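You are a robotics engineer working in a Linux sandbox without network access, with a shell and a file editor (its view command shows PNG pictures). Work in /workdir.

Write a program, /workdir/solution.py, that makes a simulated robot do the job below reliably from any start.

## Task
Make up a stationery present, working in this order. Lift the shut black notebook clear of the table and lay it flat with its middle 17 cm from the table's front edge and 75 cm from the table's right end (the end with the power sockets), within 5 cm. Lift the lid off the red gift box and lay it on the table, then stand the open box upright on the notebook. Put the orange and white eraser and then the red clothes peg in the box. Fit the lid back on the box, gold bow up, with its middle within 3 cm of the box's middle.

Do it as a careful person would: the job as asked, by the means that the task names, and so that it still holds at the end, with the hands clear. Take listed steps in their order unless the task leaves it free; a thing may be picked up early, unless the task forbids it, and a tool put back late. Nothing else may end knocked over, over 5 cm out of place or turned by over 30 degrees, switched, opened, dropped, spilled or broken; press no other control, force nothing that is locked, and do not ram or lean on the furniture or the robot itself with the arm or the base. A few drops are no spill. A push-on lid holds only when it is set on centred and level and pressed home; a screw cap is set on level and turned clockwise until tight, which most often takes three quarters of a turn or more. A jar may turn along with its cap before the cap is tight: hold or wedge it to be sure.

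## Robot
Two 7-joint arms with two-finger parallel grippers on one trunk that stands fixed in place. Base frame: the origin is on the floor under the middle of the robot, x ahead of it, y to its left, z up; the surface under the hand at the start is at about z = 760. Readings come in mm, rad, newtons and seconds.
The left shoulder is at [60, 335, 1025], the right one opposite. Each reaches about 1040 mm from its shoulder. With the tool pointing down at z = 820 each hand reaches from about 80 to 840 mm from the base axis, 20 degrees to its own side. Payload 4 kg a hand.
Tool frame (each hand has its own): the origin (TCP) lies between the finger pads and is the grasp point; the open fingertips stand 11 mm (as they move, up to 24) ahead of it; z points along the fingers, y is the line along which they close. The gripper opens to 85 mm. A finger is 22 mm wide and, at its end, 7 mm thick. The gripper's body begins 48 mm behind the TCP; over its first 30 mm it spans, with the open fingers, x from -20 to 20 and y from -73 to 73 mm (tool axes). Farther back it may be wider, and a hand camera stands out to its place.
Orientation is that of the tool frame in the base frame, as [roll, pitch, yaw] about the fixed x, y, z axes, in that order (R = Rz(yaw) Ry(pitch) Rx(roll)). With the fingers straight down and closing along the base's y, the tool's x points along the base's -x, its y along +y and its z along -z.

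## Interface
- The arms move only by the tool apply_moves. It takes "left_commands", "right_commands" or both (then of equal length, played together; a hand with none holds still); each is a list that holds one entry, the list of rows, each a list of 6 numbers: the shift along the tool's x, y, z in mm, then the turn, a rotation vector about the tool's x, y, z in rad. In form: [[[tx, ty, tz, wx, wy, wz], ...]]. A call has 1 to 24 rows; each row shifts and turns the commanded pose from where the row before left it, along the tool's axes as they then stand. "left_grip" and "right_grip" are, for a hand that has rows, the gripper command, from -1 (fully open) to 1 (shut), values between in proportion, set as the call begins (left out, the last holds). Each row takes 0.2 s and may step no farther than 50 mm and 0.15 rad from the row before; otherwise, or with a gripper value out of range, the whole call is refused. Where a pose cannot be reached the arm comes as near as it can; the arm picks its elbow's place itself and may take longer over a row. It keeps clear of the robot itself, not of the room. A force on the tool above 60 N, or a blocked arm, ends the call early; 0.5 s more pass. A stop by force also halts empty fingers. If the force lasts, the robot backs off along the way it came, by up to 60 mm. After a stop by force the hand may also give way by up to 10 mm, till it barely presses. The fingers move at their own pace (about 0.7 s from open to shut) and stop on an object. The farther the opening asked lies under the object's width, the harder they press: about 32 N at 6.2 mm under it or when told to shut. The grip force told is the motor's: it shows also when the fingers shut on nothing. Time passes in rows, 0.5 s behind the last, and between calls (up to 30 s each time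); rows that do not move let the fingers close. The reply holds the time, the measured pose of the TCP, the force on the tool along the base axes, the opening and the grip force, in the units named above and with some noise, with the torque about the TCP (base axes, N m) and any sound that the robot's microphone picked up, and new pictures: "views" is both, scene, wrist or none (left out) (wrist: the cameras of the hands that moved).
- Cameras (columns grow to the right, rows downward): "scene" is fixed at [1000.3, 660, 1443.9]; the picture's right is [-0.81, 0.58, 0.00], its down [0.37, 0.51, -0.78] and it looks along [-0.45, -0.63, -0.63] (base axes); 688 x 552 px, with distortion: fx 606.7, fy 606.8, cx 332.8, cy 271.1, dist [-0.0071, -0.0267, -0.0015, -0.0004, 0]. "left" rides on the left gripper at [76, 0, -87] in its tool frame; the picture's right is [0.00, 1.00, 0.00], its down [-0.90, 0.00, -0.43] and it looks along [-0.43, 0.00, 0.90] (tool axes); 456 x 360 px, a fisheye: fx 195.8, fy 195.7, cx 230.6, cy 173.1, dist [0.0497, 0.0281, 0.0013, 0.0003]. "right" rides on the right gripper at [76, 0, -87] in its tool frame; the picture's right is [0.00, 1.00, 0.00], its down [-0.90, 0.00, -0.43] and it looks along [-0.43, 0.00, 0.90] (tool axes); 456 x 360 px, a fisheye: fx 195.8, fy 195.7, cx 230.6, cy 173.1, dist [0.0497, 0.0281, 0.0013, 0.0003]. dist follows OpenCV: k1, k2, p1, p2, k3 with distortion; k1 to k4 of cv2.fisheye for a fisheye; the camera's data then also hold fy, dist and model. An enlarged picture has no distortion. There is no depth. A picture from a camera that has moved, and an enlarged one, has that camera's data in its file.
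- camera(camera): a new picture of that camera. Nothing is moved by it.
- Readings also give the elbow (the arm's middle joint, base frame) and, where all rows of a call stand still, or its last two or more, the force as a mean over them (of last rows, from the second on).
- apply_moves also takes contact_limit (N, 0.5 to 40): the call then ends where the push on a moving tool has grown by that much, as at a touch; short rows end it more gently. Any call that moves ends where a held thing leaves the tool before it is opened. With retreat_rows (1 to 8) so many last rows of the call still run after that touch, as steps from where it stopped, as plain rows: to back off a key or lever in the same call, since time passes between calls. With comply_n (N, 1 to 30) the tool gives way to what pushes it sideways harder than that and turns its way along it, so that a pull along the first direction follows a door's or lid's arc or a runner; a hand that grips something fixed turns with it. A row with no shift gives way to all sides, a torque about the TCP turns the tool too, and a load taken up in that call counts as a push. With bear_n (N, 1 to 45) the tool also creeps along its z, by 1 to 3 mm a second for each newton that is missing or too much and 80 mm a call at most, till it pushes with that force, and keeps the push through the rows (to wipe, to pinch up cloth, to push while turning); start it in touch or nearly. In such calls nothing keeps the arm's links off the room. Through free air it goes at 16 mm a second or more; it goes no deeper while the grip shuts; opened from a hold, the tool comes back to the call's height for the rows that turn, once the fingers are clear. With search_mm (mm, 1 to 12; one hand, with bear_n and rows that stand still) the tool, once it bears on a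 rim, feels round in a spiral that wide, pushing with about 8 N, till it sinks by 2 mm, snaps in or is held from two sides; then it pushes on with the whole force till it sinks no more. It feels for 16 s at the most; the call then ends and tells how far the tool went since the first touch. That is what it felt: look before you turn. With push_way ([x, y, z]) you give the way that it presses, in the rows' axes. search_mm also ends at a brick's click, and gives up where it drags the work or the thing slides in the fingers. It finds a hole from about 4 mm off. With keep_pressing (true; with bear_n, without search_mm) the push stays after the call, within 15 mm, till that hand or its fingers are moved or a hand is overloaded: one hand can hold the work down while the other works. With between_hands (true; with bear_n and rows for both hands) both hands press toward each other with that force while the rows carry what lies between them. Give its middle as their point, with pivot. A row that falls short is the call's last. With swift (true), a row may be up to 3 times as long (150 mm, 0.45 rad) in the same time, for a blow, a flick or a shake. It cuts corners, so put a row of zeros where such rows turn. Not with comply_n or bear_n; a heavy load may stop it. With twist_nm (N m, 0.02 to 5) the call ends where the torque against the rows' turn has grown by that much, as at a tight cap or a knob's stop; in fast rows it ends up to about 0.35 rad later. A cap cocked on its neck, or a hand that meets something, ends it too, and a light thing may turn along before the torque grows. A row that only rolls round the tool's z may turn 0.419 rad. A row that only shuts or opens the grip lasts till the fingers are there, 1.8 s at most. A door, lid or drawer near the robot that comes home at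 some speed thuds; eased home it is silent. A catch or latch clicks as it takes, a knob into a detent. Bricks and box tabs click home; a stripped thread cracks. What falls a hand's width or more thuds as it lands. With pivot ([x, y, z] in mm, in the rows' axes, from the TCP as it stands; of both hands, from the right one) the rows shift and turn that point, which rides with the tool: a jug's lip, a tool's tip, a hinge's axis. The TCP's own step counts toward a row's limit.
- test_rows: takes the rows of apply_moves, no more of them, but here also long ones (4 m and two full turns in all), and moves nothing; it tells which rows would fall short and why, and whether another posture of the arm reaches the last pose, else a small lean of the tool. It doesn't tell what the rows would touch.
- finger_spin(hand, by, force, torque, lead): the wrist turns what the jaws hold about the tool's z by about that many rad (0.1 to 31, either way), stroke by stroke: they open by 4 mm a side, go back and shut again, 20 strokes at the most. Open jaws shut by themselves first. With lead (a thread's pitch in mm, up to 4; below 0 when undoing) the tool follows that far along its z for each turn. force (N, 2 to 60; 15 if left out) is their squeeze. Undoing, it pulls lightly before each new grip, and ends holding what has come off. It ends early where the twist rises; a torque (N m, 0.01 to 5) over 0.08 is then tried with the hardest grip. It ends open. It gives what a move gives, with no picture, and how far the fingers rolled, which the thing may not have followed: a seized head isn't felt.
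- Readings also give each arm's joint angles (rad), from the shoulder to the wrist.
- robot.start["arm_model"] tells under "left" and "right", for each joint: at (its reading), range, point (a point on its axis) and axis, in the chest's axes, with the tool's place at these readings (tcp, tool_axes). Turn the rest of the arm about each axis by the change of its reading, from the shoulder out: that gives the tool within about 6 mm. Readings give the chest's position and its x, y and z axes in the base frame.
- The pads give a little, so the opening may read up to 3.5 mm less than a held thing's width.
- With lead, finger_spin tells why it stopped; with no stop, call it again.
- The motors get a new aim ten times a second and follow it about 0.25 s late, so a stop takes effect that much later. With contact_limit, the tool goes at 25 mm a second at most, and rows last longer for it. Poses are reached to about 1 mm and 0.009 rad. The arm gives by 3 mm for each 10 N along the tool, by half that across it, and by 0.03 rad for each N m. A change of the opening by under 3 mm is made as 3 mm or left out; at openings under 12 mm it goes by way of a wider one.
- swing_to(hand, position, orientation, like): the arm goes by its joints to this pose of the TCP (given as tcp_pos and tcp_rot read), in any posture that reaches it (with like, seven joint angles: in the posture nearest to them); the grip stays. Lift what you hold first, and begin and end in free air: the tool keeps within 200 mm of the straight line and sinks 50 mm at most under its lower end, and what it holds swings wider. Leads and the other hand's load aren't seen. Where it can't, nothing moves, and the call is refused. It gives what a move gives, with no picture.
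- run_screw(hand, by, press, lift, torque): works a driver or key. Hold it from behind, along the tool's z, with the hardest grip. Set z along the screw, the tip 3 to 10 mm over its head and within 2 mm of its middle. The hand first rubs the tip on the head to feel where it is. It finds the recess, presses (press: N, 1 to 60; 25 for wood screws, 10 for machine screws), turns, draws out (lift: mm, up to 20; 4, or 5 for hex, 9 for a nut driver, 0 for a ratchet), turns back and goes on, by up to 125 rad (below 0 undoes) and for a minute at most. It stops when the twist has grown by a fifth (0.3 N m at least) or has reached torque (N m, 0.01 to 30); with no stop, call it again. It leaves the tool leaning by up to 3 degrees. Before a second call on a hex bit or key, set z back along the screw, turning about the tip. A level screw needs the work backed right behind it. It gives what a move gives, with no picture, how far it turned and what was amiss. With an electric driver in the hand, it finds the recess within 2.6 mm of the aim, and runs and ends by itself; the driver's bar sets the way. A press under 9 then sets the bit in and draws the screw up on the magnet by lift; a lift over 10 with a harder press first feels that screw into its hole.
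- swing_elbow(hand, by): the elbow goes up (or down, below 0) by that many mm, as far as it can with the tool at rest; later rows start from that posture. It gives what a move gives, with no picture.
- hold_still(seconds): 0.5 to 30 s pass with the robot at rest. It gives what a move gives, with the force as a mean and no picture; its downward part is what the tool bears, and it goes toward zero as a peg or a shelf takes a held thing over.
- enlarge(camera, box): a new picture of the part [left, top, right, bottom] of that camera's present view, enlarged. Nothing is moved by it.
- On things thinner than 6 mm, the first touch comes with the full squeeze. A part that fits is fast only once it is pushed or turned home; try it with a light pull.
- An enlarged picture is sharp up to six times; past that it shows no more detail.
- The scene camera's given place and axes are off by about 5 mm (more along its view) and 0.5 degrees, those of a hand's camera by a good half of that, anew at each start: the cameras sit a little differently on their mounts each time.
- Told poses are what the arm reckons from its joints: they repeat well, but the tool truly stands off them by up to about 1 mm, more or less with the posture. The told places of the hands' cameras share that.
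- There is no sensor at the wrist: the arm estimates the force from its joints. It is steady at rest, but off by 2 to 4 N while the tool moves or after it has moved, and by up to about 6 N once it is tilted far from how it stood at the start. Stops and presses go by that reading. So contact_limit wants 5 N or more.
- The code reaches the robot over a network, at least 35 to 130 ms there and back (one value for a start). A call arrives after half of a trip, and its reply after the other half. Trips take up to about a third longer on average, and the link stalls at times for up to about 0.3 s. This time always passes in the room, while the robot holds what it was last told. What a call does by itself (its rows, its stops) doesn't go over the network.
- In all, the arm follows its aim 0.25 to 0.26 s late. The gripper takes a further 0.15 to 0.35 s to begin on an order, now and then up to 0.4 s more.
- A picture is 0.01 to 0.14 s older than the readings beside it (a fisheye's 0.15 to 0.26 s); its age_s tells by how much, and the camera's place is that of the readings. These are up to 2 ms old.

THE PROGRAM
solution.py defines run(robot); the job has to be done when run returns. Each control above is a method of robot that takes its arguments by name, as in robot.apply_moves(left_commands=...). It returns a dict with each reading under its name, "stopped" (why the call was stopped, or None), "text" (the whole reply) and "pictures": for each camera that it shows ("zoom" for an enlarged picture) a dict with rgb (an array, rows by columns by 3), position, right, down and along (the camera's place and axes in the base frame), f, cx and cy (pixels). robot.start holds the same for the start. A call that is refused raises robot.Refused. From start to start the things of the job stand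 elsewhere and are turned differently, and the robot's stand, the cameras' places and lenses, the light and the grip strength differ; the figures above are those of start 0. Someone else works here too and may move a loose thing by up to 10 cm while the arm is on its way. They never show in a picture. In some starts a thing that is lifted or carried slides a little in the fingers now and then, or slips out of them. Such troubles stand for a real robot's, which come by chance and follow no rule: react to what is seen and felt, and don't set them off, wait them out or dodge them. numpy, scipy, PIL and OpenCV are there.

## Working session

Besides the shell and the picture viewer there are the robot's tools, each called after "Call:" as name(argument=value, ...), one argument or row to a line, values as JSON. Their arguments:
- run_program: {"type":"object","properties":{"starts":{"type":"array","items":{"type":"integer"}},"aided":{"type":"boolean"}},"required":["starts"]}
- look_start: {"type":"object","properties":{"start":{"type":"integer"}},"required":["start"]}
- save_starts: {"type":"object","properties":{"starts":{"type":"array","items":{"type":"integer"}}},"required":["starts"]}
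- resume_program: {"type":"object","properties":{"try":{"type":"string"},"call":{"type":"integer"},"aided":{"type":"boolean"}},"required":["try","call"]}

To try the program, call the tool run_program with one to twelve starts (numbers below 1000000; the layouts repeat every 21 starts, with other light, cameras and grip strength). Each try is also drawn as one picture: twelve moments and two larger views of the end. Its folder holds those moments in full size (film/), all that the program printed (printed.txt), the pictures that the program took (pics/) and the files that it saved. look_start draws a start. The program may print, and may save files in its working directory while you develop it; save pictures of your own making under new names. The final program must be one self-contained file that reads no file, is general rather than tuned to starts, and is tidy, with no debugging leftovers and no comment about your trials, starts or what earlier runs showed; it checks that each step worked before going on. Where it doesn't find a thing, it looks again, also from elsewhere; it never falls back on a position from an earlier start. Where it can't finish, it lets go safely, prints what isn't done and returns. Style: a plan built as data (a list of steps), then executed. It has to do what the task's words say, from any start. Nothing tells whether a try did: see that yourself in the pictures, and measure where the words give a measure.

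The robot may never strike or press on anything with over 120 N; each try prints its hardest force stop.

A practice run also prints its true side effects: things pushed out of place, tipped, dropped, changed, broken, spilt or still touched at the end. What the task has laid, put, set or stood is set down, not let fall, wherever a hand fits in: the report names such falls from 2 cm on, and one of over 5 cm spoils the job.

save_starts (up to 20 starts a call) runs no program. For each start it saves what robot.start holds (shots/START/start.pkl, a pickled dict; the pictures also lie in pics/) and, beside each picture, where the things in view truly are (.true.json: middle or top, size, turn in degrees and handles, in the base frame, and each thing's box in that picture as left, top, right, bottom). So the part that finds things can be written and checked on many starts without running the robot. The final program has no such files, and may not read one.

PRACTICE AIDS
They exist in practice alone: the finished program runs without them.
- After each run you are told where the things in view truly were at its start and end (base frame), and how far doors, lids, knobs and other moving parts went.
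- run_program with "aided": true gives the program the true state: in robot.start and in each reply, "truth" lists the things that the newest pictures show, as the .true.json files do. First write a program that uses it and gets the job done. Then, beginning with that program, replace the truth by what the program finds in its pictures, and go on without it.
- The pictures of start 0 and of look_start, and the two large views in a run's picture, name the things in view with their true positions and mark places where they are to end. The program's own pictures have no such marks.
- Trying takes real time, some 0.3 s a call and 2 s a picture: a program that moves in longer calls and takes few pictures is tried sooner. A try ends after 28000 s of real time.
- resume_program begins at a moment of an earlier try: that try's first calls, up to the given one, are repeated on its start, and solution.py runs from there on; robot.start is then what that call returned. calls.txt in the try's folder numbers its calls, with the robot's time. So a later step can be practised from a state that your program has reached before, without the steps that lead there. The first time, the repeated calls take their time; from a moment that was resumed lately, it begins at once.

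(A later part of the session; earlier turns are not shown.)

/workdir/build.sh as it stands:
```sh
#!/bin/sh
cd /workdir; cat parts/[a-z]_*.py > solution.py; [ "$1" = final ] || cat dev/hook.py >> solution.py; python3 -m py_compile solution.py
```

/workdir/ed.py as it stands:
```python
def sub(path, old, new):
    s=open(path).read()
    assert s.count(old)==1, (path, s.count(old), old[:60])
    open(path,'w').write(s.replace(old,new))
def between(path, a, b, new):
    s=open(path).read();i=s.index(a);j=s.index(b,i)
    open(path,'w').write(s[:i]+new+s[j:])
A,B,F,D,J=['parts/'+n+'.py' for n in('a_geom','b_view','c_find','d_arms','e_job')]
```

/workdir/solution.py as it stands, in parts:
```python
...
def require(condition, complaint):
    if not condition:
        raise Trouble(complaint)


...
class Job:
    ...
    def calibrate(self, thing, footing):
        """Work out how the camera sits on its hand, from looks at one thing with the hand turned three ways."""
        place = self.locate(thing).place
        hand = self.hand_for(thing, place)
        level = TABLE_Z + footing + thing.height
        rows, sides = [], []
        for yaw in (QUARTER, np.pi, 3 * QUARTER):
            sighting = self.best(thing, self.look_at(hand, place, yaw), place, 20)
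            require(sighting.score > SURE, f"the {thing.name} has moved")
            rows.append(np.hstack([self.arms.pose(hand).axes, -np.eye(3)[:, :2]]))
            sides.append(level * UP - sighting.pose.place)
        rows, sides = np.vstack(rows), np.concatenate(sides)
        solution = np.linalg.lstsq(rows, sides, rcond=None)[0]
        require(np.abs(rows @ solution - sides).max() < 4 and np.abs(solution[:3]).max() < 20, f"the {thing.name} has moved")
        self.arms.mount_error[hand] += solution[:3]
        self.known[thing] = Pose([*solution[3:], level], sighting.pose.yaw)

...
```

```bash
cd /workdir && python3 - <<'E'
from ed import *
sub(J,'''        require(np.abs(rows @ solution - sides).max() < 4 and np.abs(solution[:3]).max() < 20, f"the {thing.name} has moved")
''','''        misfit = np.abs(rows @ solution - sides).reshape(-1, 3)
        require((misfit < (4, 4, 8)).all() and np.abs(solution[:3]).max() < 20, f"the {thing.name} has moved")
''')
E
./build.sh final; sed -n 1,510p solution.py
```

```text
"""Make up a stationery present: notebook, gift box, eraser, clothes peg and lid.

Lengths are in mm, angles in rad and forces in N, in the robot's base frame unless said otherwise.
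"""
from contextlib import suppress
from copy import copy
from dataclasses import dataclass
from functools import partial
from itertools import product

import cv2
import numpy as np
from scipy.optimize import least_squares
from scipy.spatial.transform import Rotation

TABLE_Z = 760.0
QUARTER = np.pi / 2
UP = np.array([0.0, 0.0, 1.0])
FINGERS_DOWN = np.diag([-1.0, 1.0, -1.0])
SIDE = {"left": 1, "right": -1}


class Trouble(Exception):
    """An action did not go as it should; the step is to be tried afresh."""


# ---------------------------------------------------------------- geometry

def wrap(angle, period=2 * np.pi):
    return (angle + period / 2) % period - period / 2


def heading(angle):
    return np.array([np.cos(angle), np.sin(angle), 0.0])


def turn(vector):
    return Rotation.from_rotvec(vector).as_matrix()


def leaning(toward):
    """The rotation that tips the vertical toward a level vector, by that vector's length."""
    return turn(np.cross(UP, [toward[0], toward[1], 0.0]))


def slanted(yaw, pitch, roll):
    """The lean that is so much along a heading and so much to the left of it."""
    return (pitch * heading(yaw) + roll * heading(yaw + QUARTER))[:2]


def apart(a, b):
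    return float(np.hypot(a[0] - b[0], a[1] - b[1]))


class Pose:
    """A place, a yaw that counts whole turns, and the level vector toward which the top leans."""

    def __init__(self, place, yaw=0.0, lean=(0.0, 0.0)):
        self.place = np.array(place, float)
        self.yaw = float(yaw)
        self.lean = np.array(lean[:2], float)
        self.axes = leaning(self.lean) @ turn(self.yaw * UP)

    @staticmethod
    def of(place, axes, near_yaw=0.0):
        top = axes[:, 2]
        slant = np.hypot(top[0], top[1])
        lean = top[:2] * np.arctan2(slant, top[2]) / max(slant, 1e-12)
        level = leaning(-lean) @ axes
        return Pose(place, near_yaw + wrap(np.arctan2(level[1, 0], level[0, 0]) - near_yaw), lean)

    @property
    def tool_axes(self):
        return self.axes @ FINGERS_DOWN

    def outer(self, points):
        return self.place + np.asarray(points, float) @ self.axes.T

    def inner(self, points):
        return (np.asarray(points, float) - self.place) @ self.axes

    def shifted(self, shift):
        return Pose(self.place + shift, self.yaw, self.lean)

    def turned(self, angle):
        return Pose(self.place, self.yaw + angle, self.lean)

    def at_height(self, z):
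        return self.shifted((z - self.place[2]) * UP)

    def toward(self, other, share):
        return Pose(self.place + share * (other.place - self.place),
                    self.yaw + share * (other.yaw - self.yaw),
                    self.lean + share * (other.lean - self.lean))

    def carried(self, start, end):
        """Where this pose gets to if it rides along with a body that goes from start to end."""
        return Pose.of(end.outer(start.inner(self.place)), end.axes @ start.axes.T @ self.axes,
                       self.yaw + end.yaw - start.yaw)


def fingertip_reach(opening):
    """How far the fingertips stand ahead of the TCP; they swing on parallel links."""
    return np.sqrt(57.15 ** 2 - (opening / 2 - 5.5) ** 2) - 33.1


def finger_sections(opening):
    """Rectangular cuts through both fingers from the tips up, in the axes of the hand's Pose."""
    pad, tip = opening / 2, -fingertip_reach(opening)
    cuts = [(tip, 11, pad, pad + 7), (tip + 34, 11, pad, pad + 13), (tip + 44, 14, pad - 1, pad + 22),
            (tip + 55, 17, pad - 6, pad + 35), (66, 20, 0, max(62, pad + 31))]
    return np.array([[[(x * half, side * y, z) for x in (-1, 1) for y in (near, far)]
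                      for z, half, near, far in cuts] for side in (-1, 1)])


# ---------------------------------------------------------------- pictures

class View:
    """A picture of a hand's fisheye camera, to be read at points in space."""

    def __init__(self, picture, hand_pose, opening, mount_error):
        self.rgb = np.asarray(picture["rgb"], np.float32)
        self.origin = np.array(picture["position"]) + hand_pose.axes @ mount_error
        self.axes = np.array([picture["right"], picture["down"], picture["along"]])
        self.focal = np.array([picture["f"], picture["fy"]])
        self.centre = np.array([picture["cx"], picture["cy"]])
        self.dist = np.array(picture["dist"])
        rows, columns = np.indices(self.rgb.shape[:2])
        self.open = (np.hypot(columns - self.centre[0], rows - self.centre[1]) < 1.2 * self.focal[0]).astype(np.uint8)
        for finger in hand_pose.outer(finger_sections(opening)):
            for lower, upper in zip(finger, finger[1:]):
                self.cover(np.vstack([lower, upper]))
        self.cover(hand_pose.outer(list(product((-20, 20), (-70, 0, 70), (50, 66)))))

    def pixels(self, points):
        local = (points - self.origin) @ self.axes.T
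        radius = np.maximum(np.hypot(local[..., 0], local[..., 1]), 1e-9)
        angle = np.arctan2(radius, local[..., 2])
        bent = angle * np.polyval([*self.dist[::-1], 1.0], angle ** 2)
        return (self.centre + self.focal * local[..., :2] * (bent / radius)[..., None]).astype(np.float32)

    def cover(self, corners, margin=4):
        """Leave out the part of the picture that a convex body hides."""
        between = [corners[:, None] * share + corners[None] * (1 - share) for share in (0.25, 0.5)]
        hull = cv2.convexHull(np.round(self.pixels(np.reshape(between, (-1, 3)))).astype(np.int32))
        cv2.fillConvexPoly(self.open, hull, 0)
        cv2.polylines(self.open, [hull], True, 0, 2 * margin + 1)

    def without(self, bodies):
        view = copy(self)
        view.open = self.open.copy()
        for corners in bodies:
            view.cover(corners, margin=2)
        return view

    def read(self, points):
        """The colours at a grid of points, and which of the points are in sight."""
        pixels = self.pixels(points)
        colours = cv2.remap(self.rgb, pixels, None, cv2.INTER_CUBIC, borderMode=cv2.BORDER_REPLICATE)
        return np.maximum(colours, 0), cv2.remap(self.open, pixels, None, cv2.INTER_NEAREST) > 0

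    def patch(self, pose, xs, ys):
        """The colours over a rectangle given in a pose's axes."""
        x, y = np.meshgrid(np.linspace(*xs, 12), np.linspace(*ys, 12))
        return self.read(pose.outer(np.dstack([x, y, 0 * x])))[0]

    def plan(self, z, radius, cell, middle=None):
        """The level plane at z seen from above: its points, their colours, and which are in sight."""
        middle = self.origin if middle is None else middle
        steps = np.arange(-radius, radius + cell / 2, cell)
        x, y = np.meshgrid(middle[0] + steps, middle[1] + steps)
        points = np.dstack([x, y, np.full_like(x, z)])
        return (points, *self.read(points))

    def balance(self, table):
        """Scale the colours so that the table top, known by the commonest tint on it, is about (1, 1, 1)."""
        points, colours, seen = self.plan(TABLE_Z, 300, 6)
        seen &= table.holds(points, 10)
        colours = (colours[seen] if seen.sum() > 200 else self.rgb[self.open > 0][::20]) + 1
        tints = np.log(colours[:, ::2] / colours[:, 1:2])
        trials = tints[::max(1, len(tints) // 60)]
        alike = np.linalg.norm(tints[None] - trials[:, None], axis=2) < 0.07
        self.rgb = self.rgb / np.median(colours[alike[alike.sum(axis=1).argmax()]], axis=0)


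# ---------------------------------------------------------------- finding things

def redness(c):
    return (c[..., 0] - c[..., 1]) / (c[..., 0] + c[..., 1] + 0.1)


def yellowness(c):
    return (c[..., 1] - c[..., 2]) / (c[..., 1] + c[..., 2] + 0.1)


def warmth(c):
    return (c[..., 0] - c[..., 2]) / (c[..., 0] + c[..., 2] + 0.1)


def darkness(c):
    return -np.log(c.mean(axis=-1) + 0.05)


def plain(c):
    """Whether a colour is grey like the table or the inside of the box."""
    return (np.abs(redness(c)) < 0.06) & (np.abs(yellowness(c)) < 0.1) & (darkness(c) < 1.0)


def orange(c, level):
    return (redness(c) > level) & (yellowness(c) > np.maximum(0.9 * level, 0.5 * redness(c)))


def red(c, level):
    return (redness(c) > level) & (yellowness(c) < 0.5 * redness(c))


def likeness(value, low, high, slack):
    """1 between low and high, and less the farther outside."""
    return float(np.exp(-0.5 * (max(low - value, value - high, 0) / slack) ** 2))


def blurred(image, sigma):
    return cv2.GaussianBlur(image.astype(np.float32), (0, 0), sigma)


class Table:
    """The table top, by the corner where its front edge meets its right end."""

    def __init__(self, corner):
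        self.corner = corner

    def holds(self, points, margin=0.0):
        local = self.corner.inner(points)
        return (local[..., 0] > margin) & (local[..., 1] > margin)


def find_table(views):
    """The table in views along its front edge, told from the warmer colour of the floor."""
    samples = []
    for view in views:
        points, colours, seen = view.plan(TABLE_Z, 390, 3)
        rises = np.gradient(blurred(-warmth(colours), 1.2))[::-1]
        seen = cv2.erode(seen.astype(np.uint8), np.ones((7, 7))) > 0
        samples.append(np.dstack([points[..., :2], *rises])[seen])
    samples = np.vstack(samples)

    def edge(angle, chosen):
        """The strength and the offset of the best straight edge that faces this way."""
        way = heading(angle)[:2]
        offsets = chosen[:, :2] @ way
        bins = ((offsets - offsets.min()) / 3).astype(int)
        strength = np.bincount(bins, np.tanh(chosen[:, 2:] @ way / 0.04)) / np.maximum(np.bincount(bins), 40)
        return strength.max(), offsets.min() + 3 * (strength.argmax() + 0.5)

    (front_strength, front), yaw = max((edge(a, samples), a) for a in np.radians(np.arange(-10, 10.1, 0.25)))
    depth = samples[:, :2] @ heading(yaw)[:2] - front
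    strip = samples[(depth > 15) & (depth < 210) & (samples[:, 1] < min(view.origin[1] for view in views))]
    if front_strength < 0.25 or len(strip) == 0:
        return None
    end_strength, end = edge(yaw + QUARTER, strip)
    if end_strength < 0.4:
        return None
    return Table(Pose(front * heading(yaw) + end * heading(yaw + QUARTER) + TABLE_Z * UP, yaw))


@dataclass(frozen=True)
class Sighting:
    """Where a thing is: the middle of its top, with the yaw of its length; and how sure that is."""
    pose: Pose
    score: float


@dataclass(frozen=True)
class Outline:
    """A rectangle whose edge shows as a step (or as a thin line) in some quality of the colour."""
    half: tuple
    quality: callable
    contrast: float
    line: bool = False
    skirt: float = 0.0  # sides of the same colour hang down this far, and hide the edge where they are seen

    def edge_points(self, count):
        """Points along the four sides, the outward normals there, and each side's distance from the middle."""
        along = np.linspace(-0.86, 0.86, count)
        normals = np.repeat([[1.0, 0, 0], [0, 1.0, 0], [-1.0, 0, 0], [0, -1.0, 0]], count, axis=0)
        points = (normals + np.cross(UP, normals) * np.tile(along, 4)[:, None]) * [*self.half, 0]
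        return points, normals, np.abs(normals[:, :2]) @ self.half

    def find(self, view, z, table, middle, radius):
        rough = self.search(view, z, table, middle, radius)
        if rough.score > 0.3:
            yield self.fit(view, rough.pose)

    def search(self, view, z, table, middle, radius):
        """The best place and yaw for the outline at height z, within radius of middle."""
        cell = 2.5
        rim = int(np.hypot(*self.half) / cell) + 2
        grid, colours, seen = view.plan(z, radius + rim * cell, cell, middle)
        rise_y, rise_x = np.gradient(blurred(self.quality(colours), 0.8))
        points, normals, _ = self.edge_points(9)
        size = len(grid) - 2 * rim
        places = grid[rim:rim + size, rim:rim + size]
        allowed = table.holds(places) & seen[rim:rim + size, rim:rim + size]
        best = Sighting(None, 0.0)
        for yaw in np.arange(0, QUARTER if self.half[0] == self.half[1] else np.pi, 0.06):
            axes = turn(yaw * UP)
            sides = []
            for side, normal in zip(np.split(points @ axes.T, 4), normals[::9] @ axes.T):
                step = (rise_x * normal[0] + rise_y * normal[1]) * (4 if self.line else -4) / self.contrast
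                step = np.where(seen, np.clip(step, -0.3, 1), np.float32(0.25))
                inset = side - normal * (2.0 if self.line else 0.0)
                sides.append(np.mean([step[j:j + size, i:i + size]
                                      for i, j in np.round(inset[:, :2] / cell).astype(int) + rim], axis=0))
            score = np.mean(sides, axis=0) * allowed
            at = np.unravel_index(score.argmax(), score.shape)
            if score[at] > best.score:
                best = Sighting(Pose(places[at], yaw), float(score[at]))
        return best

    def fit(self, view, guess, reaches=(7.0, 4.0, 2.5), slack=(4.0, 0.03)):
        """The outline's pose near a guess, scored by the share of its visible edge that bears it out.

        slack tells how far the height (mm) and the lean (rad) are expected to differ from the guess.
        """
        points, normals, distances = self.edge_points(24)
        state = np.zeros(6)

        def posed(s):
            return Pose(guess.place + s[:3], guess.yaw + s[3], guess.lean + s[4:])

        def misses(s):
            pose = posed(s)
            eye, ends = pose.inner(view.origin), pose.inner(found)
            hits = eye + (ends - eye) * ((eye[2] - points[:, 2]) / (eye[2] - ends[:, 2]))[:, None]
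            return (hits * normals).sum(axis=1) - distances

        def residuals(s):
            miss = misses(s)[clear] / 0.5
            return np.r_[np.sign(miss) * np.sqrt(np.log1p(miss ** 2)), s[:2] / 30, s[2] / slack[0], s[4:] / slack[1]]

        for reach in reaches:
            offsets = np.arange(-reach - 2.5, reach + 2.6, 0.25)
            pose = posed(state)
            points[:, 2] = -self.skirt * (normals @ pose.inner(view.origin) > distances)
            colours, seen = view.read(pose.outer(points[:, None] + normals[:, None] * offsets[:, None]))
            profile = cv2.GaussianBlur(self.quality(colours), (13, 1), 2.0)
            inside, on, outside = profile[:, :-20], profile[:, 10:-10], profile[:, 20:]
            strength = on - (inside + outside) / 2 if self.line else inside - outside
            sharpness = strength if self.line else profile[:, 7:-13] - profile[:, 13:-7]
            peak = sharpness.argmax(axis=1)
            seen = seen.all(axis=1)
            clear = seen & (strength[np.arange(len(peak)), peak] > 0.4 * self.contrast)
            if clear.sum() < 20:
                return Sighting(guess, 0.0)
            found = pose.outer(points + normals * offsets[peak + 10, None])
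            state = least_squares(residuals, state, x_scale=[1, 1, 1, 0.01, 0.01, 0.01]).x
        return Sighting(posed(state), (clear & (np.abs(misses(state)) < 1.5)).sum() / max(seen.sum(), 52))


NOTEBOOK_OUTLINE = Outline((74.5, 52.0), darkness, 0.35)
LID_OUTLINE = Outline((64.0, 64.0), warmth, 0.35, skirt=26.0)
RIM_OUTLINE = Outline((59.8, 59.8), redness, 0.07, line=True)
STEEP = 0.18  # a thing that leans by more than this is propped up on something


def find_notebooks(view, z, table, middle, radius):
    """Dark, colourless rectangles of the notebook's size."""
    for book in NOTEBOOK_OUTLINE.find(view, z, table, middle, radius):
        cover = view.patch(book.pose, (-60, 60), (-40, 40))
        tint = np.median(np.hypot(redness(cover), yellowness(cover)))
        yield Sighting(book.pose, book.score * likeness(np.median(darkness(cover)), 0.22, np.inf, 0.1)
                       * likeness(tint, 0, 0.09, 0.03))


def as_lid(view, square):
    """A square as a red lid with a gold bow; the yaw runs along the bow, across the flat ribbon."""
    ways = [square.pose.turned(angle) for angle in (0, QUARTER)]
    pose = max(ways, key=lambda way: sum(yellowness(view.patch(way, (-7, 7), ys)).mean() for ys in ((-62, -57), (57, 62))))
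    warm = np.median(warmth(view.patch(pose, (-45, 45), (-45, 45))))
    return Sighting(pose, square.score * likeness(warm, 0.2, 1, 0.06))


def find_lids(view, z, table, middle, radius):
    return [as_lid(view, square) for square in LID_OUTLINE.find(view, z, table, middle, radius)]


def find_leaning_lids(view, level):
    """Ways in which a lid may lean on the box, near a poor sighting of a level one."""
    for angle in np.arange(8) * QUARTER / 2:
        guess = Pose([*level.place[:2], TABLE_Z + 62], level.yaw, 0.45 * heading(angle))
        square = LID_OUTLINE.fit(view, guess, (24.0, 16.0, 10.0, 7.0, 4.0, 2.5), slack=(25.0, 0.4))
        if STEEP < np.linalg.norm(square.pose.lean) < 0.9:
            yield as_lid(view, Sighting(square.pose, 0.95 * square.score))


def find_open_boxes(view, z, table, middle, radius):
    """Thin red rims round a pale inside."""
    for rim in RIM_OUTLINE.find(view, z, table, middle, radius):
        pale = np.median(redness(view.patch(rim.pose, (-50, 50), (-50, 50))))
        yield Sighting(rim.pose, rim.score * likeness(pale, -1, 0.08, 0.05))


def blobs(view, colour, z, table, middle, radius):
    """The blobs of a colour on the plane at z: middle and axis, length, width, and how they fill that."""
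    points, colours, seen = view.plan(z, radius + 40, 1.0, middle)
    colours, seen = blurred(colours, 1.0), seen & table.holds(points, -30)
    for level in (0.07, 0.11, 0.17):
        mask = cv2.morphologyEx((colour(colours, level) & seen).astype(np.uint8), cv2.MORPH_CLOSE, np.ones((4, 4)))
        _, labels, stats, _ = cv2.connectedComponentsWithStats(mask)
        areas = stats[:, cv2.CC_STAT_AREA]
        for label in np.flatnonzero((areas > 250) & (areas < 2000)):
            members = points[labels == label]
            axis = np.linalg.eigh(np.cov(members[:, :2].T))[1][:, 1]
            frame = Pose(members.mean(axis=0), np.arctan2(axis[1], axis[0]))
            low, high = np.percentile(frame.inner(members), [0.5, 99.5], axis=0)
            length, width = (high - low)[:2] + 1
            pose = Pose(frame.outer((low + high) / 2), frame.yaw)
            if table.holds(pose.place):
                yield pose, length, width, areas[label] / (length * width)


def around(view, pose, half_length, half_width):
    """The colours in sight on an oval round a place."""
    angles = np.linspace(0, 2 * np.pi, 48, endpoint=False)
    colours, seen = view.read(pose.outer(np.dstack([half_length * np.cos(angles), half_width * np.sin(angles), 0 * angles])))
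    return colours[seen] if seen.any() else colours[0]


def find_erasers(view, z, table, middle, radius):
    """Evenly orange sleeves with a white end; the pose is the sleeve's, and its yaw points to that end."""
    def whiteness(end):
        beside = [view.patch(end, xs, ys)[..., 2].mean()
                  for xs, ys in (((25, 37), (17, 22)), ((25, 37), (-22, -17)), ((47, 52), (-6, 6)))]
        return view.patch(end, (25, 37), (-6, 6))[..., 2].mean() / (np.median(beside) + 0.01)

    for sleeve, length, width, fill in blobs(view, orange, z, table, middle, radius):
        eraser = max(sleeve, sleeve.turned(np.pi), key=whiteness)
        hue = redness(view.patch(eraser, (-15, 15), (-width / 4, width / 4)))
        ground = around(view, Pose(eraser.outer([11, 0, 0]), eraser.yaw), 46, 26)
        yield Sighting(eraser, np.prod([
            likeness(length, 38, 47, 5), likeness(width, 11, 30, 4), likeness(fill, 0.8, 2, 0.12),
            likeness(hue.mean(), 0.12, 1, 0.025), likeness(hue.std() / hue.mean(), 0, 0.28, 0.1),
            likeness(whiteness(eraser), 1.08, np.inf, 0.2),
            likeness(warmth(view.patch(eraser, (25, 37), (-6, 6))).mean(), -0.15, 0.1, 0.08),
            likeness(plain(ground).mean(), 0.68, 1, 0.15), likeness((warmth(ground) < -0.2).mean(), 0, 0.05, 0.1)]))


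def find_pegs(view, z, table, middle, radius):
    """Slim red things of a peg's length; the yaw points to the jaws, away from the forked tail."""
    for body, length, width, _ in blobs(view, red, z, table, middle, radius):
        peg = max(body, body.turned(np.pi), key=lambda end: redness(view.patch(end, (20, 32), (-1.5, 1.5))).mean())
        hue = redness(view.patch(peg, (5, 28), (-2.5, 2.5)))
        yield Sighting(peg, np.prod([
            likeness(length, 66, 79, 7), likeness(width, 8, 20, 3), likeness(hue.std() / hue.mean(), 0, 0.35, 0.12),
            likeness(plain(around(view, peg, 48, 20)).mean(), 0.68, 1, 0.15)]))


@dataclass(frozen=True)
class Thing:
    name: str
    find: callable
    hand: str                  # takes it, unless it lies far over on the other side
    height: float              # from its foot to the top that is looked for
    blocks: tuple              # the room it takes: from and to along its yaw, half width, rise above that top
    footings: tuple = (0.0,)   # how high above the table its foot may rest
    colour: callable = None    # of a small thing, the test that tells it
    find_leaning: callable = None

    def sight(self, view, table, middle, radius):
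        """The likeliest sighting within radius of middle."""
        found = [sighting for footing in self.footings
                 for sighting in self.find(view, TABLE_Z + footing + self.height, table, middle, radius)]
        best = max(found, key=lambda sighting: sighting.score, default=Sighting(None, 0.0))
        if self.find_leaning and 0.1 < best.score < 0.85:
            best = max([best, *self.find_leaning(view, best.pose)], key=lambda sighting: sighting.score)
        return best

    def footing(self, pose):
        return pose.place[2] - self.height - TABLE_Z

    def corners(self, pose, depth):
        """The corners of the thing's main block, from its top down to that depth."""
        back, front, half, rise = self.blocks[0]
        return pose.outer(list(product((back, front), (-half, half), (rise, -depth))))

    def gaps(self, pose, points):
        """How far these points are from the thing at this pose; below zero inside it."""
        local, gaps = pose.inner(points), []
        for back, front, half, rise in self.blocks:
            beyond = np.stack([np.maximum(back - local[..., 0], local[..., 0] - front),
                               np.abs(local[..., 1]) - half, local[..., 2] - rise])
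            gaps.append(np.linalg.norm(np.maximum(beyond, 0), axis=0) + np.minimum(beyond.max(axis=0), 0))
        return np.min(gaps, axis=0)


LID_SEAT = 36.0  # from the box's foot up to the foot of the lid that shuts it
NOTEBOOK = Thing("notebook", find_notebooks, "right", 13.0, ((-75, 75, 58, 0),))
BOX = Thing("gift box", find_open_boxes, "left", 62.0, ((-61, 61, 61, 0),), (0.0, NOTEBOOK.height))
LID = Thing("lid", find_lids, "left", 28.0, ((-65, 65, 65, 0), (-55, 55, 16, 24)),
            (0.0, LID_SEAT, NOTEBOOK.height + LID_SEAT), find_leaning=find_leaning_lids)
ERASER = Thing("eraser", find_erasers, "right", 11.0, ((-20, 42, 11, 1),), colour=orange)
PEG = Thing("clothes peg", find_pegs, "left", 7.0, ((-36, 36, 7, 2),), colour=red)


# ---------------------------------------------------------------- the arms

UPPER_ARM, FOREARM, WRIST_TO_TCP = 421.0, 314.4, 309.5
CAMERA_PLACE = np.array([-76.0, 0.0, 87.0])  # in the axes of the hand's Pose
TRAVEL_Z = 890.0                             # empty fingers clear all things of the job at this height
```

```bash
cd /workdir && sed -n 500,900p solution.py
```

```text
            (0.0, LID_SEAT, NOTEBOOK.height + LID_SEAT), find_leaning=find_leaning_lids)
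ERASER = Thing("eraser", find_erasers, "right", 11.0, ((-20, 42, 11, 1),), colour=orange)
PEG = Thing("clothes peg", find_pegs, "left", 7.0, ((-36, 36, 7, 2),), colour=red)


# ---------------------------------------------------------------- the arms

UPPER_ARM, FOREARM, WRIST_TO_TCP = 421.0, 314.4, 309.5
CAMERA_PLACE = np.array([-76.0, 0.0, 87.0])  # in the axes of the hand's Pose
TRAVEL_Z = 890.0                             # empty fingers clear all things of the job at this height


def shoulder(hand):
    return np.array([60.0, 335.0 * SIDE[hand], 1025.0])


def plain_posture(hand, pose):
    """The joint angles with the elbow up and no twist in the arm, for a hand that points about down."""
    wrist = pose.outer(WRIST_TO_TCP * UP) - shoulder(hand)
    bearing = np.arctan2(wrist[1], wrist[0])
    span = np.clip(np.linalg.norm(wrist), 200, UPPER_ARM + FOREARM - 1)
    elbow = np.pi - np.arccos((UPPER_ARM ** 2 + FOREARM ** 2 - span ** 2) / (2 * UPPER_ARM * FOREARM))
    lift = (np.arctan2(np.hypot(wrist[0], wrist[1]), wrist[2])
            - np.arccos((UPPER_ARM ** 2 + span ** 2 - FOREARM ** 2) / (2 * UPPER_ARM * span)))
    side = SIDE[hand]
    return [-side * bearing, lift, 0.0, elbow, 0.0, np.pi - lift - elbow, np.pi - side * (pose.yaw - bearing)]


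def reachable(hand, *poses):
    """Whether the elbow stays a little bent and the wrist within its turn at all these poses."""
    postures = [plain_posture(hand, pose) for pose in poses]
    return all(0.47 < joints[3] < 2.42 and abs(joints[6]) < 2.8 for joints in postures)


def windings(hand, yaw, period):
    """The yaws, whole periods away from this one, that the hand's wrist may be able to take."""
    first = (SIDE[hand] * yaw + 0.8) % period - 0.8
    return SIDE[hand] * np.arange(first, 2 * np.pi + 0.4, period)


def hand_points(pose, opening):
    """Points all over the fingers, the gripper's body and its camera."""
    cuts = finger_sections(opening).reshape(2, -1, 2, 2, 3)
    for axis, count in ((1, 6), (2, 4), (3, 4)):
        last = cuts.shape[axis] - 1
        at = np.linspace(0, last, last * count + 1)
        cuts = np.moveaxis(np.tensordot(np.maximum(1 - np.abs(at[:, None] - np.arange(last + 1)), 0), cuts, (1, axis)), 0, axis)
    body = product(np.linspace(-38, 38, 5), np.linspace(-45, 45, 5), (78, 110))
    camera = product(np.linspace(-98, -40, 5), np.linspace(-20, 20, 3), (76, 110))
    return pose.outer(np.vstack([cuts.reshape(-1, 3), list(body), list(camera)]))


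def viewpoint(hand, target, yaw, distance):
    """The hand's pose that has a place in the clear part of its picture, leaning as far as reach demands."""
    home = (shoulder(hand) - target)[:2] / apart(shoulder(hand), target)
    for lean in np.arange(0, 0.75, 0.05):
        frame = Pose(target, yaw, lean * home)
        pose = Pose(frame.outer(distance * np.array([-0.08, 0, 1]) - CAMERA_PLACE), yaw, frame.lean)
        pose = pose.at_height(max(pose.place[2], TRAVEL_Z))
        if reachable(hand, pose):
            return pose
    return None


def row_count(start, end, step):
    angle = abs(end.yaw - start.yaw) + np.linalg.norm(end.lean - start.lean)
    return max(1, int(np.ceil(max(np.linalg.norm(end.place - start.place) / step, angle / min(0.14, 0.012 * step)))))


def line(start, end, count):
    return [start.toward(end, (i + 1) / count) for i in range(count)]


class Arms:
    """Moves the hands to poses in the base frame, keeping track of the pose each was last told."""

    def __init__(self, robot):
        self.robot = robot
        self.reading = robot.start
        self.aim = {hand: Pose([0, 0, 0], side * np.pi) for hand, side in SIDE.items()}
        self.take_bearings(SIDE)
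        self.mount_error = {hand: np.zeros(3) for hand in SIDE}

    def pose(self, hand):
        axes = Rotation.from_euler("xyz", self.reading[f"{hand}_tcp_rot"]).as_matrix() @ FINGERS_DOWN
        return Pose.of(self.reading[f"{hand}_tcp_pos"], axes, self.aim[hand].yaw)

    def opening(self, hand):
        return self.reading[f"{hand}_width"]

    def force(self, hand):
        return np.array(self.reading.get(f"{hand}_mean force", self.reading[f"{hand}_ft_force"]))

    def view(self, hand):
        picture = self.robot.camera(camera=hand)["pictures"][hand]
        return View(picture, self.pose(hand), np.clip(self.opening(hand), 0, 85), self.mount_error[hand])

    def follow(self, paths, opening=None, **options):
        """Play one pose a row for each hand. Returns why the robot stopped early, if it did."""
        if opening is not None:
            options.update({f"{hand}_grip": float(np.clip(1 - 2 * opening / 85, -1, 1)) for hand in paths})
        for first in range(0, len(next(iter(paths.values()))), 24):
            parts = {hand: [self.aim[hand], *path[first:first + 24]] for hand, path in paths.items()}
            rows = {f"{hand}_commands": [[[*((b.place - a.place) @ a.tool_axes).tolist(),
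                                           *Rotation.from_matrix(a.tool_axes.T @ b.tool_axes).as_rotvec().tolist()]
                                          for a, b in zip(part, part[1:])]] for hand, part in parts.items()}
            self.reading = self.robot.apply_moves(**rows, **options)
            if self.reading["stopped"] or "out of reach" in self.reading["text"]:
                self.aim.update({hand: part[len(part) // 2] for hand, part in parts.items()})
                self.take_bearings(parts)
                return self.reading["stopped"] or "the arm fell short"
            self.aim.update({hand: part[-1] for hand, part in parts.items()})
        return None

    def take_bearings(self, hands):
        """Carry on from where these hands are, rather than from where they were sent."""
        self.aim.update({hand: self.pose(hand) for hand in hands})

    def move(self, targets, step, rest=0, **options):
        count = max(row_count(self.aim[hand], target, step) for hand, target in targets.items())
        return self.follow({hand: line(self.aim[hand], target, count) + [target] * rest
                            for hand, target in targets.items()}, **options)

    def go(self, targets, step=40.0, opening=None):
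        """Go straight to these poses through free air, and make sure of being there."""
        for tolerance in (2.0, 3.0, 4.0):
            self.move(targets, step, rest=2, opening=opening)
            if self.reading["stopped"]:
                raise Trouble(self.reading["stopped"])
            misses = [max(np.linalg.norm(self.pose(hand).place - target.place),
                          60 * np.linalg.norm(self.pose(hand).axes - target.axes)) for hand, target in targets.items()]
            if max(misses) < tolerance:
                return
            self.take_bearings(targets)
        raise Trouble("the arm cannot get there")

    def rise(self, *hands, z=TRAVEL_Z):
        low = {hand: self.aim[hand].at_height(z) for hand in hands if self.aim[hand].place[2] < z - 3}
        if low:
            self.go(low, step=20)

    def travel(self, hand, target, opening=None, step=40.0):
        """Up, across and, if the target is lower, not yet down."""
        self.rise(hand)
        self.go({hand: target.at_height(max(target.place[2], TRAVEL_Z))}, step, opening)

    def feel(self, targets, step, limit, leeway=2.0):
        """Go gently to these poses, or to a touch. Returns whether the hands came within leeway of them.

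        The force is only an estimate, so a touch short of that counts when it is felt a second time.
        """
        for _ in range(2):
            if not self.move(targets, step, rest=1, contact_limit=limit):
                return True
            if all(np.linalg.norm(self.pose(hand).place - target.place) < leeway for hand, target in targets.items()):
                return True
            if "left the tool" in (self.reading["stopped"] or ""):
                raise Trouble("what was held has slipped out")
        return False

    def lower(self, hand, z, leeway):
        return self.feel({hand: self.aim[hand].at_height(z)}, 6.0, 6.0, leeway)

    def grip(self, hand, opening):
        self.follow({hand: [self.aim[hand]] * 5}, opening)
        return self.opening(hand)

    def park(self, hand):
        """Take the hand out of the way, and its arm to the plain posture."""
        spot = Pose([340.0, 480.0 * SIDE[hand], 950.0], SIDE[hand] * QUARTER)
        if np.linalg.norm(self.aim[hand].place - spot.place) < 5:
            return
        self.rise(hand)
        self.move({hand: spot}, 45.0, opening=60)
        self.swing(hand, spot)

    def swing(self, hand, pose):
        """Go to a pose in the plain posture, if the robot finds a way."""
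        with suppress(self.robot.Refused):
            self.reading = self.robot.swing_to(
                hand=hand, position=pose.place.tolist(), like=[float(angle) for angle in plain_posture(hand, pose)],
                orientation=Rotation.from_matrix(pose.tool_axes).as_euler("xyz").tolist())
            self.aim[hand] = pose
            if self.reading["stopped"]:
                self.take_bearings([hand])


# ---------------------------------------------------------------- the job

GOAL = np.array([170.0, 750.0, 0.0])   # the notebook's middle, from the front edge and the right end
SURE, HINT = 0.6, 0.25                 # scores of a sighting to act on, and of one worth a closer look
KNOT = np.array([0.0, 0.0, 14.5])      # the middle of the bow above the lid's top
BOW_TWIST = 0.1                        # the bow stands a little askew on the lid
BOX_INSIDE, BOX_FLOOR = 58.0, 4.0
LID_INSIDE = 62.3

# Poses of a hand, as x, y and its yaw toward its own side, from which the table is looked over.
LOOKOUTS = [("right", 420, -650, np.pi), ("right", 500, -500, QUARTER), ("right", 500, -240, QUARTER),
            ("left", 500, 130, QUARTER), ("left", 500, 400, QUARTER)]
MORE_LOOKOUTS = [("right", 520, -80, QUARTER), ("left", 520, 260, QUARTER), ("right", 520, -370, QUARTER),
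                 ("left", 520, 560, QUARTER), ("right", 480, -760, QUARTER), ("right", 520, -200, np.pi),
                 ("left", 520, 200, np.pi), ("right", 380, -200, np.pi), ("left", 380, 200, np.pi)]

# Fitting the lid: how far the inside of its low corner stands outside the box's corner (both ways) and above the
# rim, and its slope; on the path also the length of a row. The corner is hooked over the box's, and draws the box
# along while the lid is levelled, which keeps the far sides clear of the rim.
HOOK_START = (5.0, 5.0, 12.0, 0.125)
HOOK_PATH = [((5.0, 5.0, -11.0, 0.125), 4.0), ((-1.5, 5.0, -11.0, 0.125), 2.0),
             ((-1.5, -1.0, -11.0, 0.125), 2.0), ((-6.0, -5.5, -11.0, 0.0), 1.2)]
HOOK_END = (-5.0, -4.5, -30.0, 0.0)


def require(condition, complaint):
    if not condition:
        raise Trouble(complaint)


def cheapest(choices, complaint):
    """The item of the lowest cost among (cost, item) pairs."""
    choices = list(choices)
    require(choices, complaint)
    return min(choices, key=lambda choice: choice[0])[1]


def hover(pose, grasp):
    """Where the hand waits over a thing before it comes down to this grasp."""
    top = pose.axes[:, 2]
    return grasp.shifted(top / top[2] * max(TRAVEL_Z - grasp.place[2], 55.0))


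@dataclass(frozen=True)
class EdgeHold:
    """The notebook between the fingertips of both hands, by its short or by its long edges."""
    book: Pose      # its yaw runs from the right hand to the left
    half: float     # from the middle to the edges that are held
    angle: float    # from the notebook's length to that yaw
    opening = 60.0
    lean = 0.2
    approach = 13.0  # the gap beside the edges while the fingers come down
    force = 16.0

    def hands(self, book, gap):
        """Both hands' poses with this gap to the edges, leaning outward, their cameras toward the right."""
        along, reach = heading(book.yaw), fingertip_reach(self.opening)
        span = self.half + gap + 11 * np.cos(self.lean) + reach * np.sin(self.lean)
        rise = 1.5 - NOTEBOOK.height + reach * np.cos(self.lean) + 11 * np.sin(self.lean)
        return {hand: Pose(book.place + side * span * along + rise * UP, book.yaw + (side - 1) * np.pi,
                           side * self.lean * along) for hand, side in SIDE.items()}


class Job:
    """What is known of the table and the things on it, and the skills that the plan calls on."""

    def __init__(self, robot):
        self.arms = Arms(robot)
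        self.errors = (Trouble, robot.Refused)
        self.table = None
        self.known = {}   # thing: its pose when last seen
        self.taken = {}   # hand: what it holds, with that thing's pose and its own at the taking
        self.packed = {}  # thing in the box: its place in the box's axes
        self.lifted = set()

    # ------------------------------------------------------------ looking

    def make_way_for(self, hand):
        self.arms.park(next(other for other in SIDE if other != hand))

    def hand_for(self, thing, place):
        if SIDE[thing.hand] * place[1] > -230:
            return thing.hand
        return next(other for other in SIDE if other != thing.hand)

    def look(self, hand):
        view = self.arms.view(hand)
        if self.table:
            view.balance(self.table)
        return view

    def look_out(self, hand, x, y, yaw):
        self.make_way_for(hand)
        self.arms.travel(hand, Pose([x, y, 1030], SIDE[hand] * yaw), opening=85)
        return self.look(hand)

    def look_at(self, hand, place, yaw=QUARTER, distance=190.0):
        pose = viewpoint(hand, place, SIDE[hand] * yaw, distance)
        require(pose, "that place is out of reach")
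        self.make_way_for(hand)
        self.arms.travel(hand, pose, opening=None if hand in self.taken else 60)
        return self.look(hand)

    def best(self, thing, view, middle, radius):
        """The likeliest sighting. For a thing that is told by its colour, the red box and lid are left out."""
        if thing.colour:
            view = view.without(other.corners(top, top.place[2] - TABLE_Z)
                                for other, top in self.known.items() if other in (BOX, LID))
        return thing.sight(view, self.table, middle, radius)

    def leads(self, thing):
        """Places worth a close look: where the thing was, then what shows from one lookout after another."""
        last = self.known.pop(thing, None)
        if last:
            yield last.place
        near = last.place if last else shoulder(thing.hand)
        for lookouts in (LOOKOUTS, MORE_LOOKOUTS):
            for lookout in sorted(lookouts, key=lambda spot: apart(spot[1:3], near)):
                view = self.look_out(*lookout)
                sighting = self.best(thing, view, view.origin, 350)
                if sighting.score > HINT:
                    yield sighting.pose.place

    def locate(self, thing):
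        """The thing's pose, as seen just now from close above."""
        for place in self.leads(thing):
            for yaw in (QUARTER, QUARTER, np.pi, np.pi):
                hand = self.hand_for(thing, place)
                if not viewpoint(hand, place, SIDE[hand] * yaw, 190.0):
                    break
                sighting = self.best(thing, self.look_at(hand, place, yaw), place, 120)
                if sighting.score > SURE and apart(sighting.pose.place, place) < 20:
                    self.known[thing] = sighting.pose
                    return sighting.pose
                if sighting.score > HINT:
                    place = sighting.pose.place
                elif yaw == np.pi:
                    break
        raise Trouble(f"the {thing.name} is nowhere to be seen")

    def confirm(self, thing, hand, pose):
        """Look from where the hand stands whether the thing has been put down somewhere else."""
        sighting = self.best(thing, self.look(hand), pose.place, 110)
        if sighting.score > SURE and np.linalg.norm(sighting.pose.lean) < STEEP and apart(sighting.pose.place, pose.place) > 7:
            self.known[thing] = sighting.pose
            raise Trouble(f"the {thing.name} has moved")

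    def clearance(self, pose, opening, but):
        """The least gap between a hand at this pose and the known things, but for some."""
        points = hand_points(pose, opening)
        return min((thing.gaps(top, points).min() for thing, top in self.known.items() if thing not in but), default=np.inf)

    def free_spot(self, hand, thing, wish, half):
        """A place near a wished one with bare table all round it, and off the small things' ways to the box."""
        view = self.look_at(hand, np.array([*wish[:2], TABLE_Z]), distance=330.0)
        points, colours, seen = view.plan(TABLE_Z, 330, 3.0, wish)
        taken = np.where(seen, ~plain(blurred(colours, 0.7)), 0.05).astype(np.float32)
        crowding = sum(weight * cv2.blur(taken, (int(2 * reach / 3),) * 2, borderType=cv2.BORDER_REPLICATE)
                       for reach, weight in ((half + 12, 10.0), (half + 45, 1.0)))
        cost = crowding + np.linalg.norm(points[..., :2] - wish[:2], axis=2) / 8000
        cost[~self.table.holds(points, half + 20) | (np.linalg.norm(points - shoulder(hand), axis=2) > 700)] = np.inf
        goal = self.table.corner.outer(GOAL)
        cost[np.linalg.norm(points - goal, axis=2) < half + 130] = np.inf
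        for other, top in self.known.items():
            if other is not thing:
                cost[other.gaps(top, points) < half + 35] = np.inf
            if other is not thing and other.colour:
                way = np.linspace(top.place, goal, 20)
                cost += 0.1 * (np.linalg.norm(points[..., None, :] - way, axis=-1).min(axis=-1) < half + 25)
        return points[np.unravel_index(cost.argmin(), cost.shape)]

    def survey(self):
        """Find the table's edges, and roughly where the things are."""
        for hand, side in SIDE.items():
            self.arms.swing(hand, Pose([400, 330 * side, 1050], side * QUARTER))
        views = [self.look_out(*lookout) for lookout in LOOKOUTS]
        self.table = find_table(views)
        for lookout in MORE_LOOKOUTS:
            if not self.table:
                views.append(self.look_out(*lookout))
                self.table = find_table(views)
        require(self.table, "the table's edges are not to be seen")
        for view in views:
            view.balance(self.table)
        for thing in (NOTEBOOK, LID, ERASER, PEG):
            sighting = max((self.best(thing, view, view.origin, 330) for view in views), key=lambda s: s.score)
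            if sighting.score > HINT:
                self.known[thing] = sighting.pose

    def calibrate(self, thing, footing):
        """Work out how the camera sits on its hand, from looks at one thing with the hand turned three ways."""
        place = self.locate(thing).place
        hand = self.hand_for(thing, place)
        level = TABLE_Z + footing + thing.height
        rows, sides = [], []
        for yaw in (QUARTER, np.pi, 3 * QUARTER):
            sighting = self.best(thing, self.look_at(hand, place, yaw), place, 20)
            require(sighting.score > SURE, f"the {thing.name} has moved")
            rows.append(np.hstack([self.arms.pose(hand).axes, -np.eye(3)[:, :2]]))
            sides.append(level * UP - sighting.pose.place)
        rows, sides = np.vstack(rows), np.concatenate(sides)
        solution = np.linalg.lstsq(rows, sides, rcond=None)[0]
        misfit = np.abs(rows @ solution - sides).reshape(-1, 3)
        require((misfit < (4, 4, 8)).all() and np.abs(solution[:3]).max() < 20, f"the {thing.name} has moved")
        self.arms.mount_error[hand] += solution[:3]
        self.known[thing] = Pose([*solution[3:], level], sighting.pose.yaw)

    # ------------------------------------------------------------ taking and setting down

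    def take(self, hand, thing, pose, grasp, opening, widths):
        """Come down squarely on a thing, with a last look on the way, and grip it."""
        self.make_way_for(hand)
        self.arms.travel(hand, hover(pose, grasp), opening)
        self.confirm(thing, hand, pose)
```

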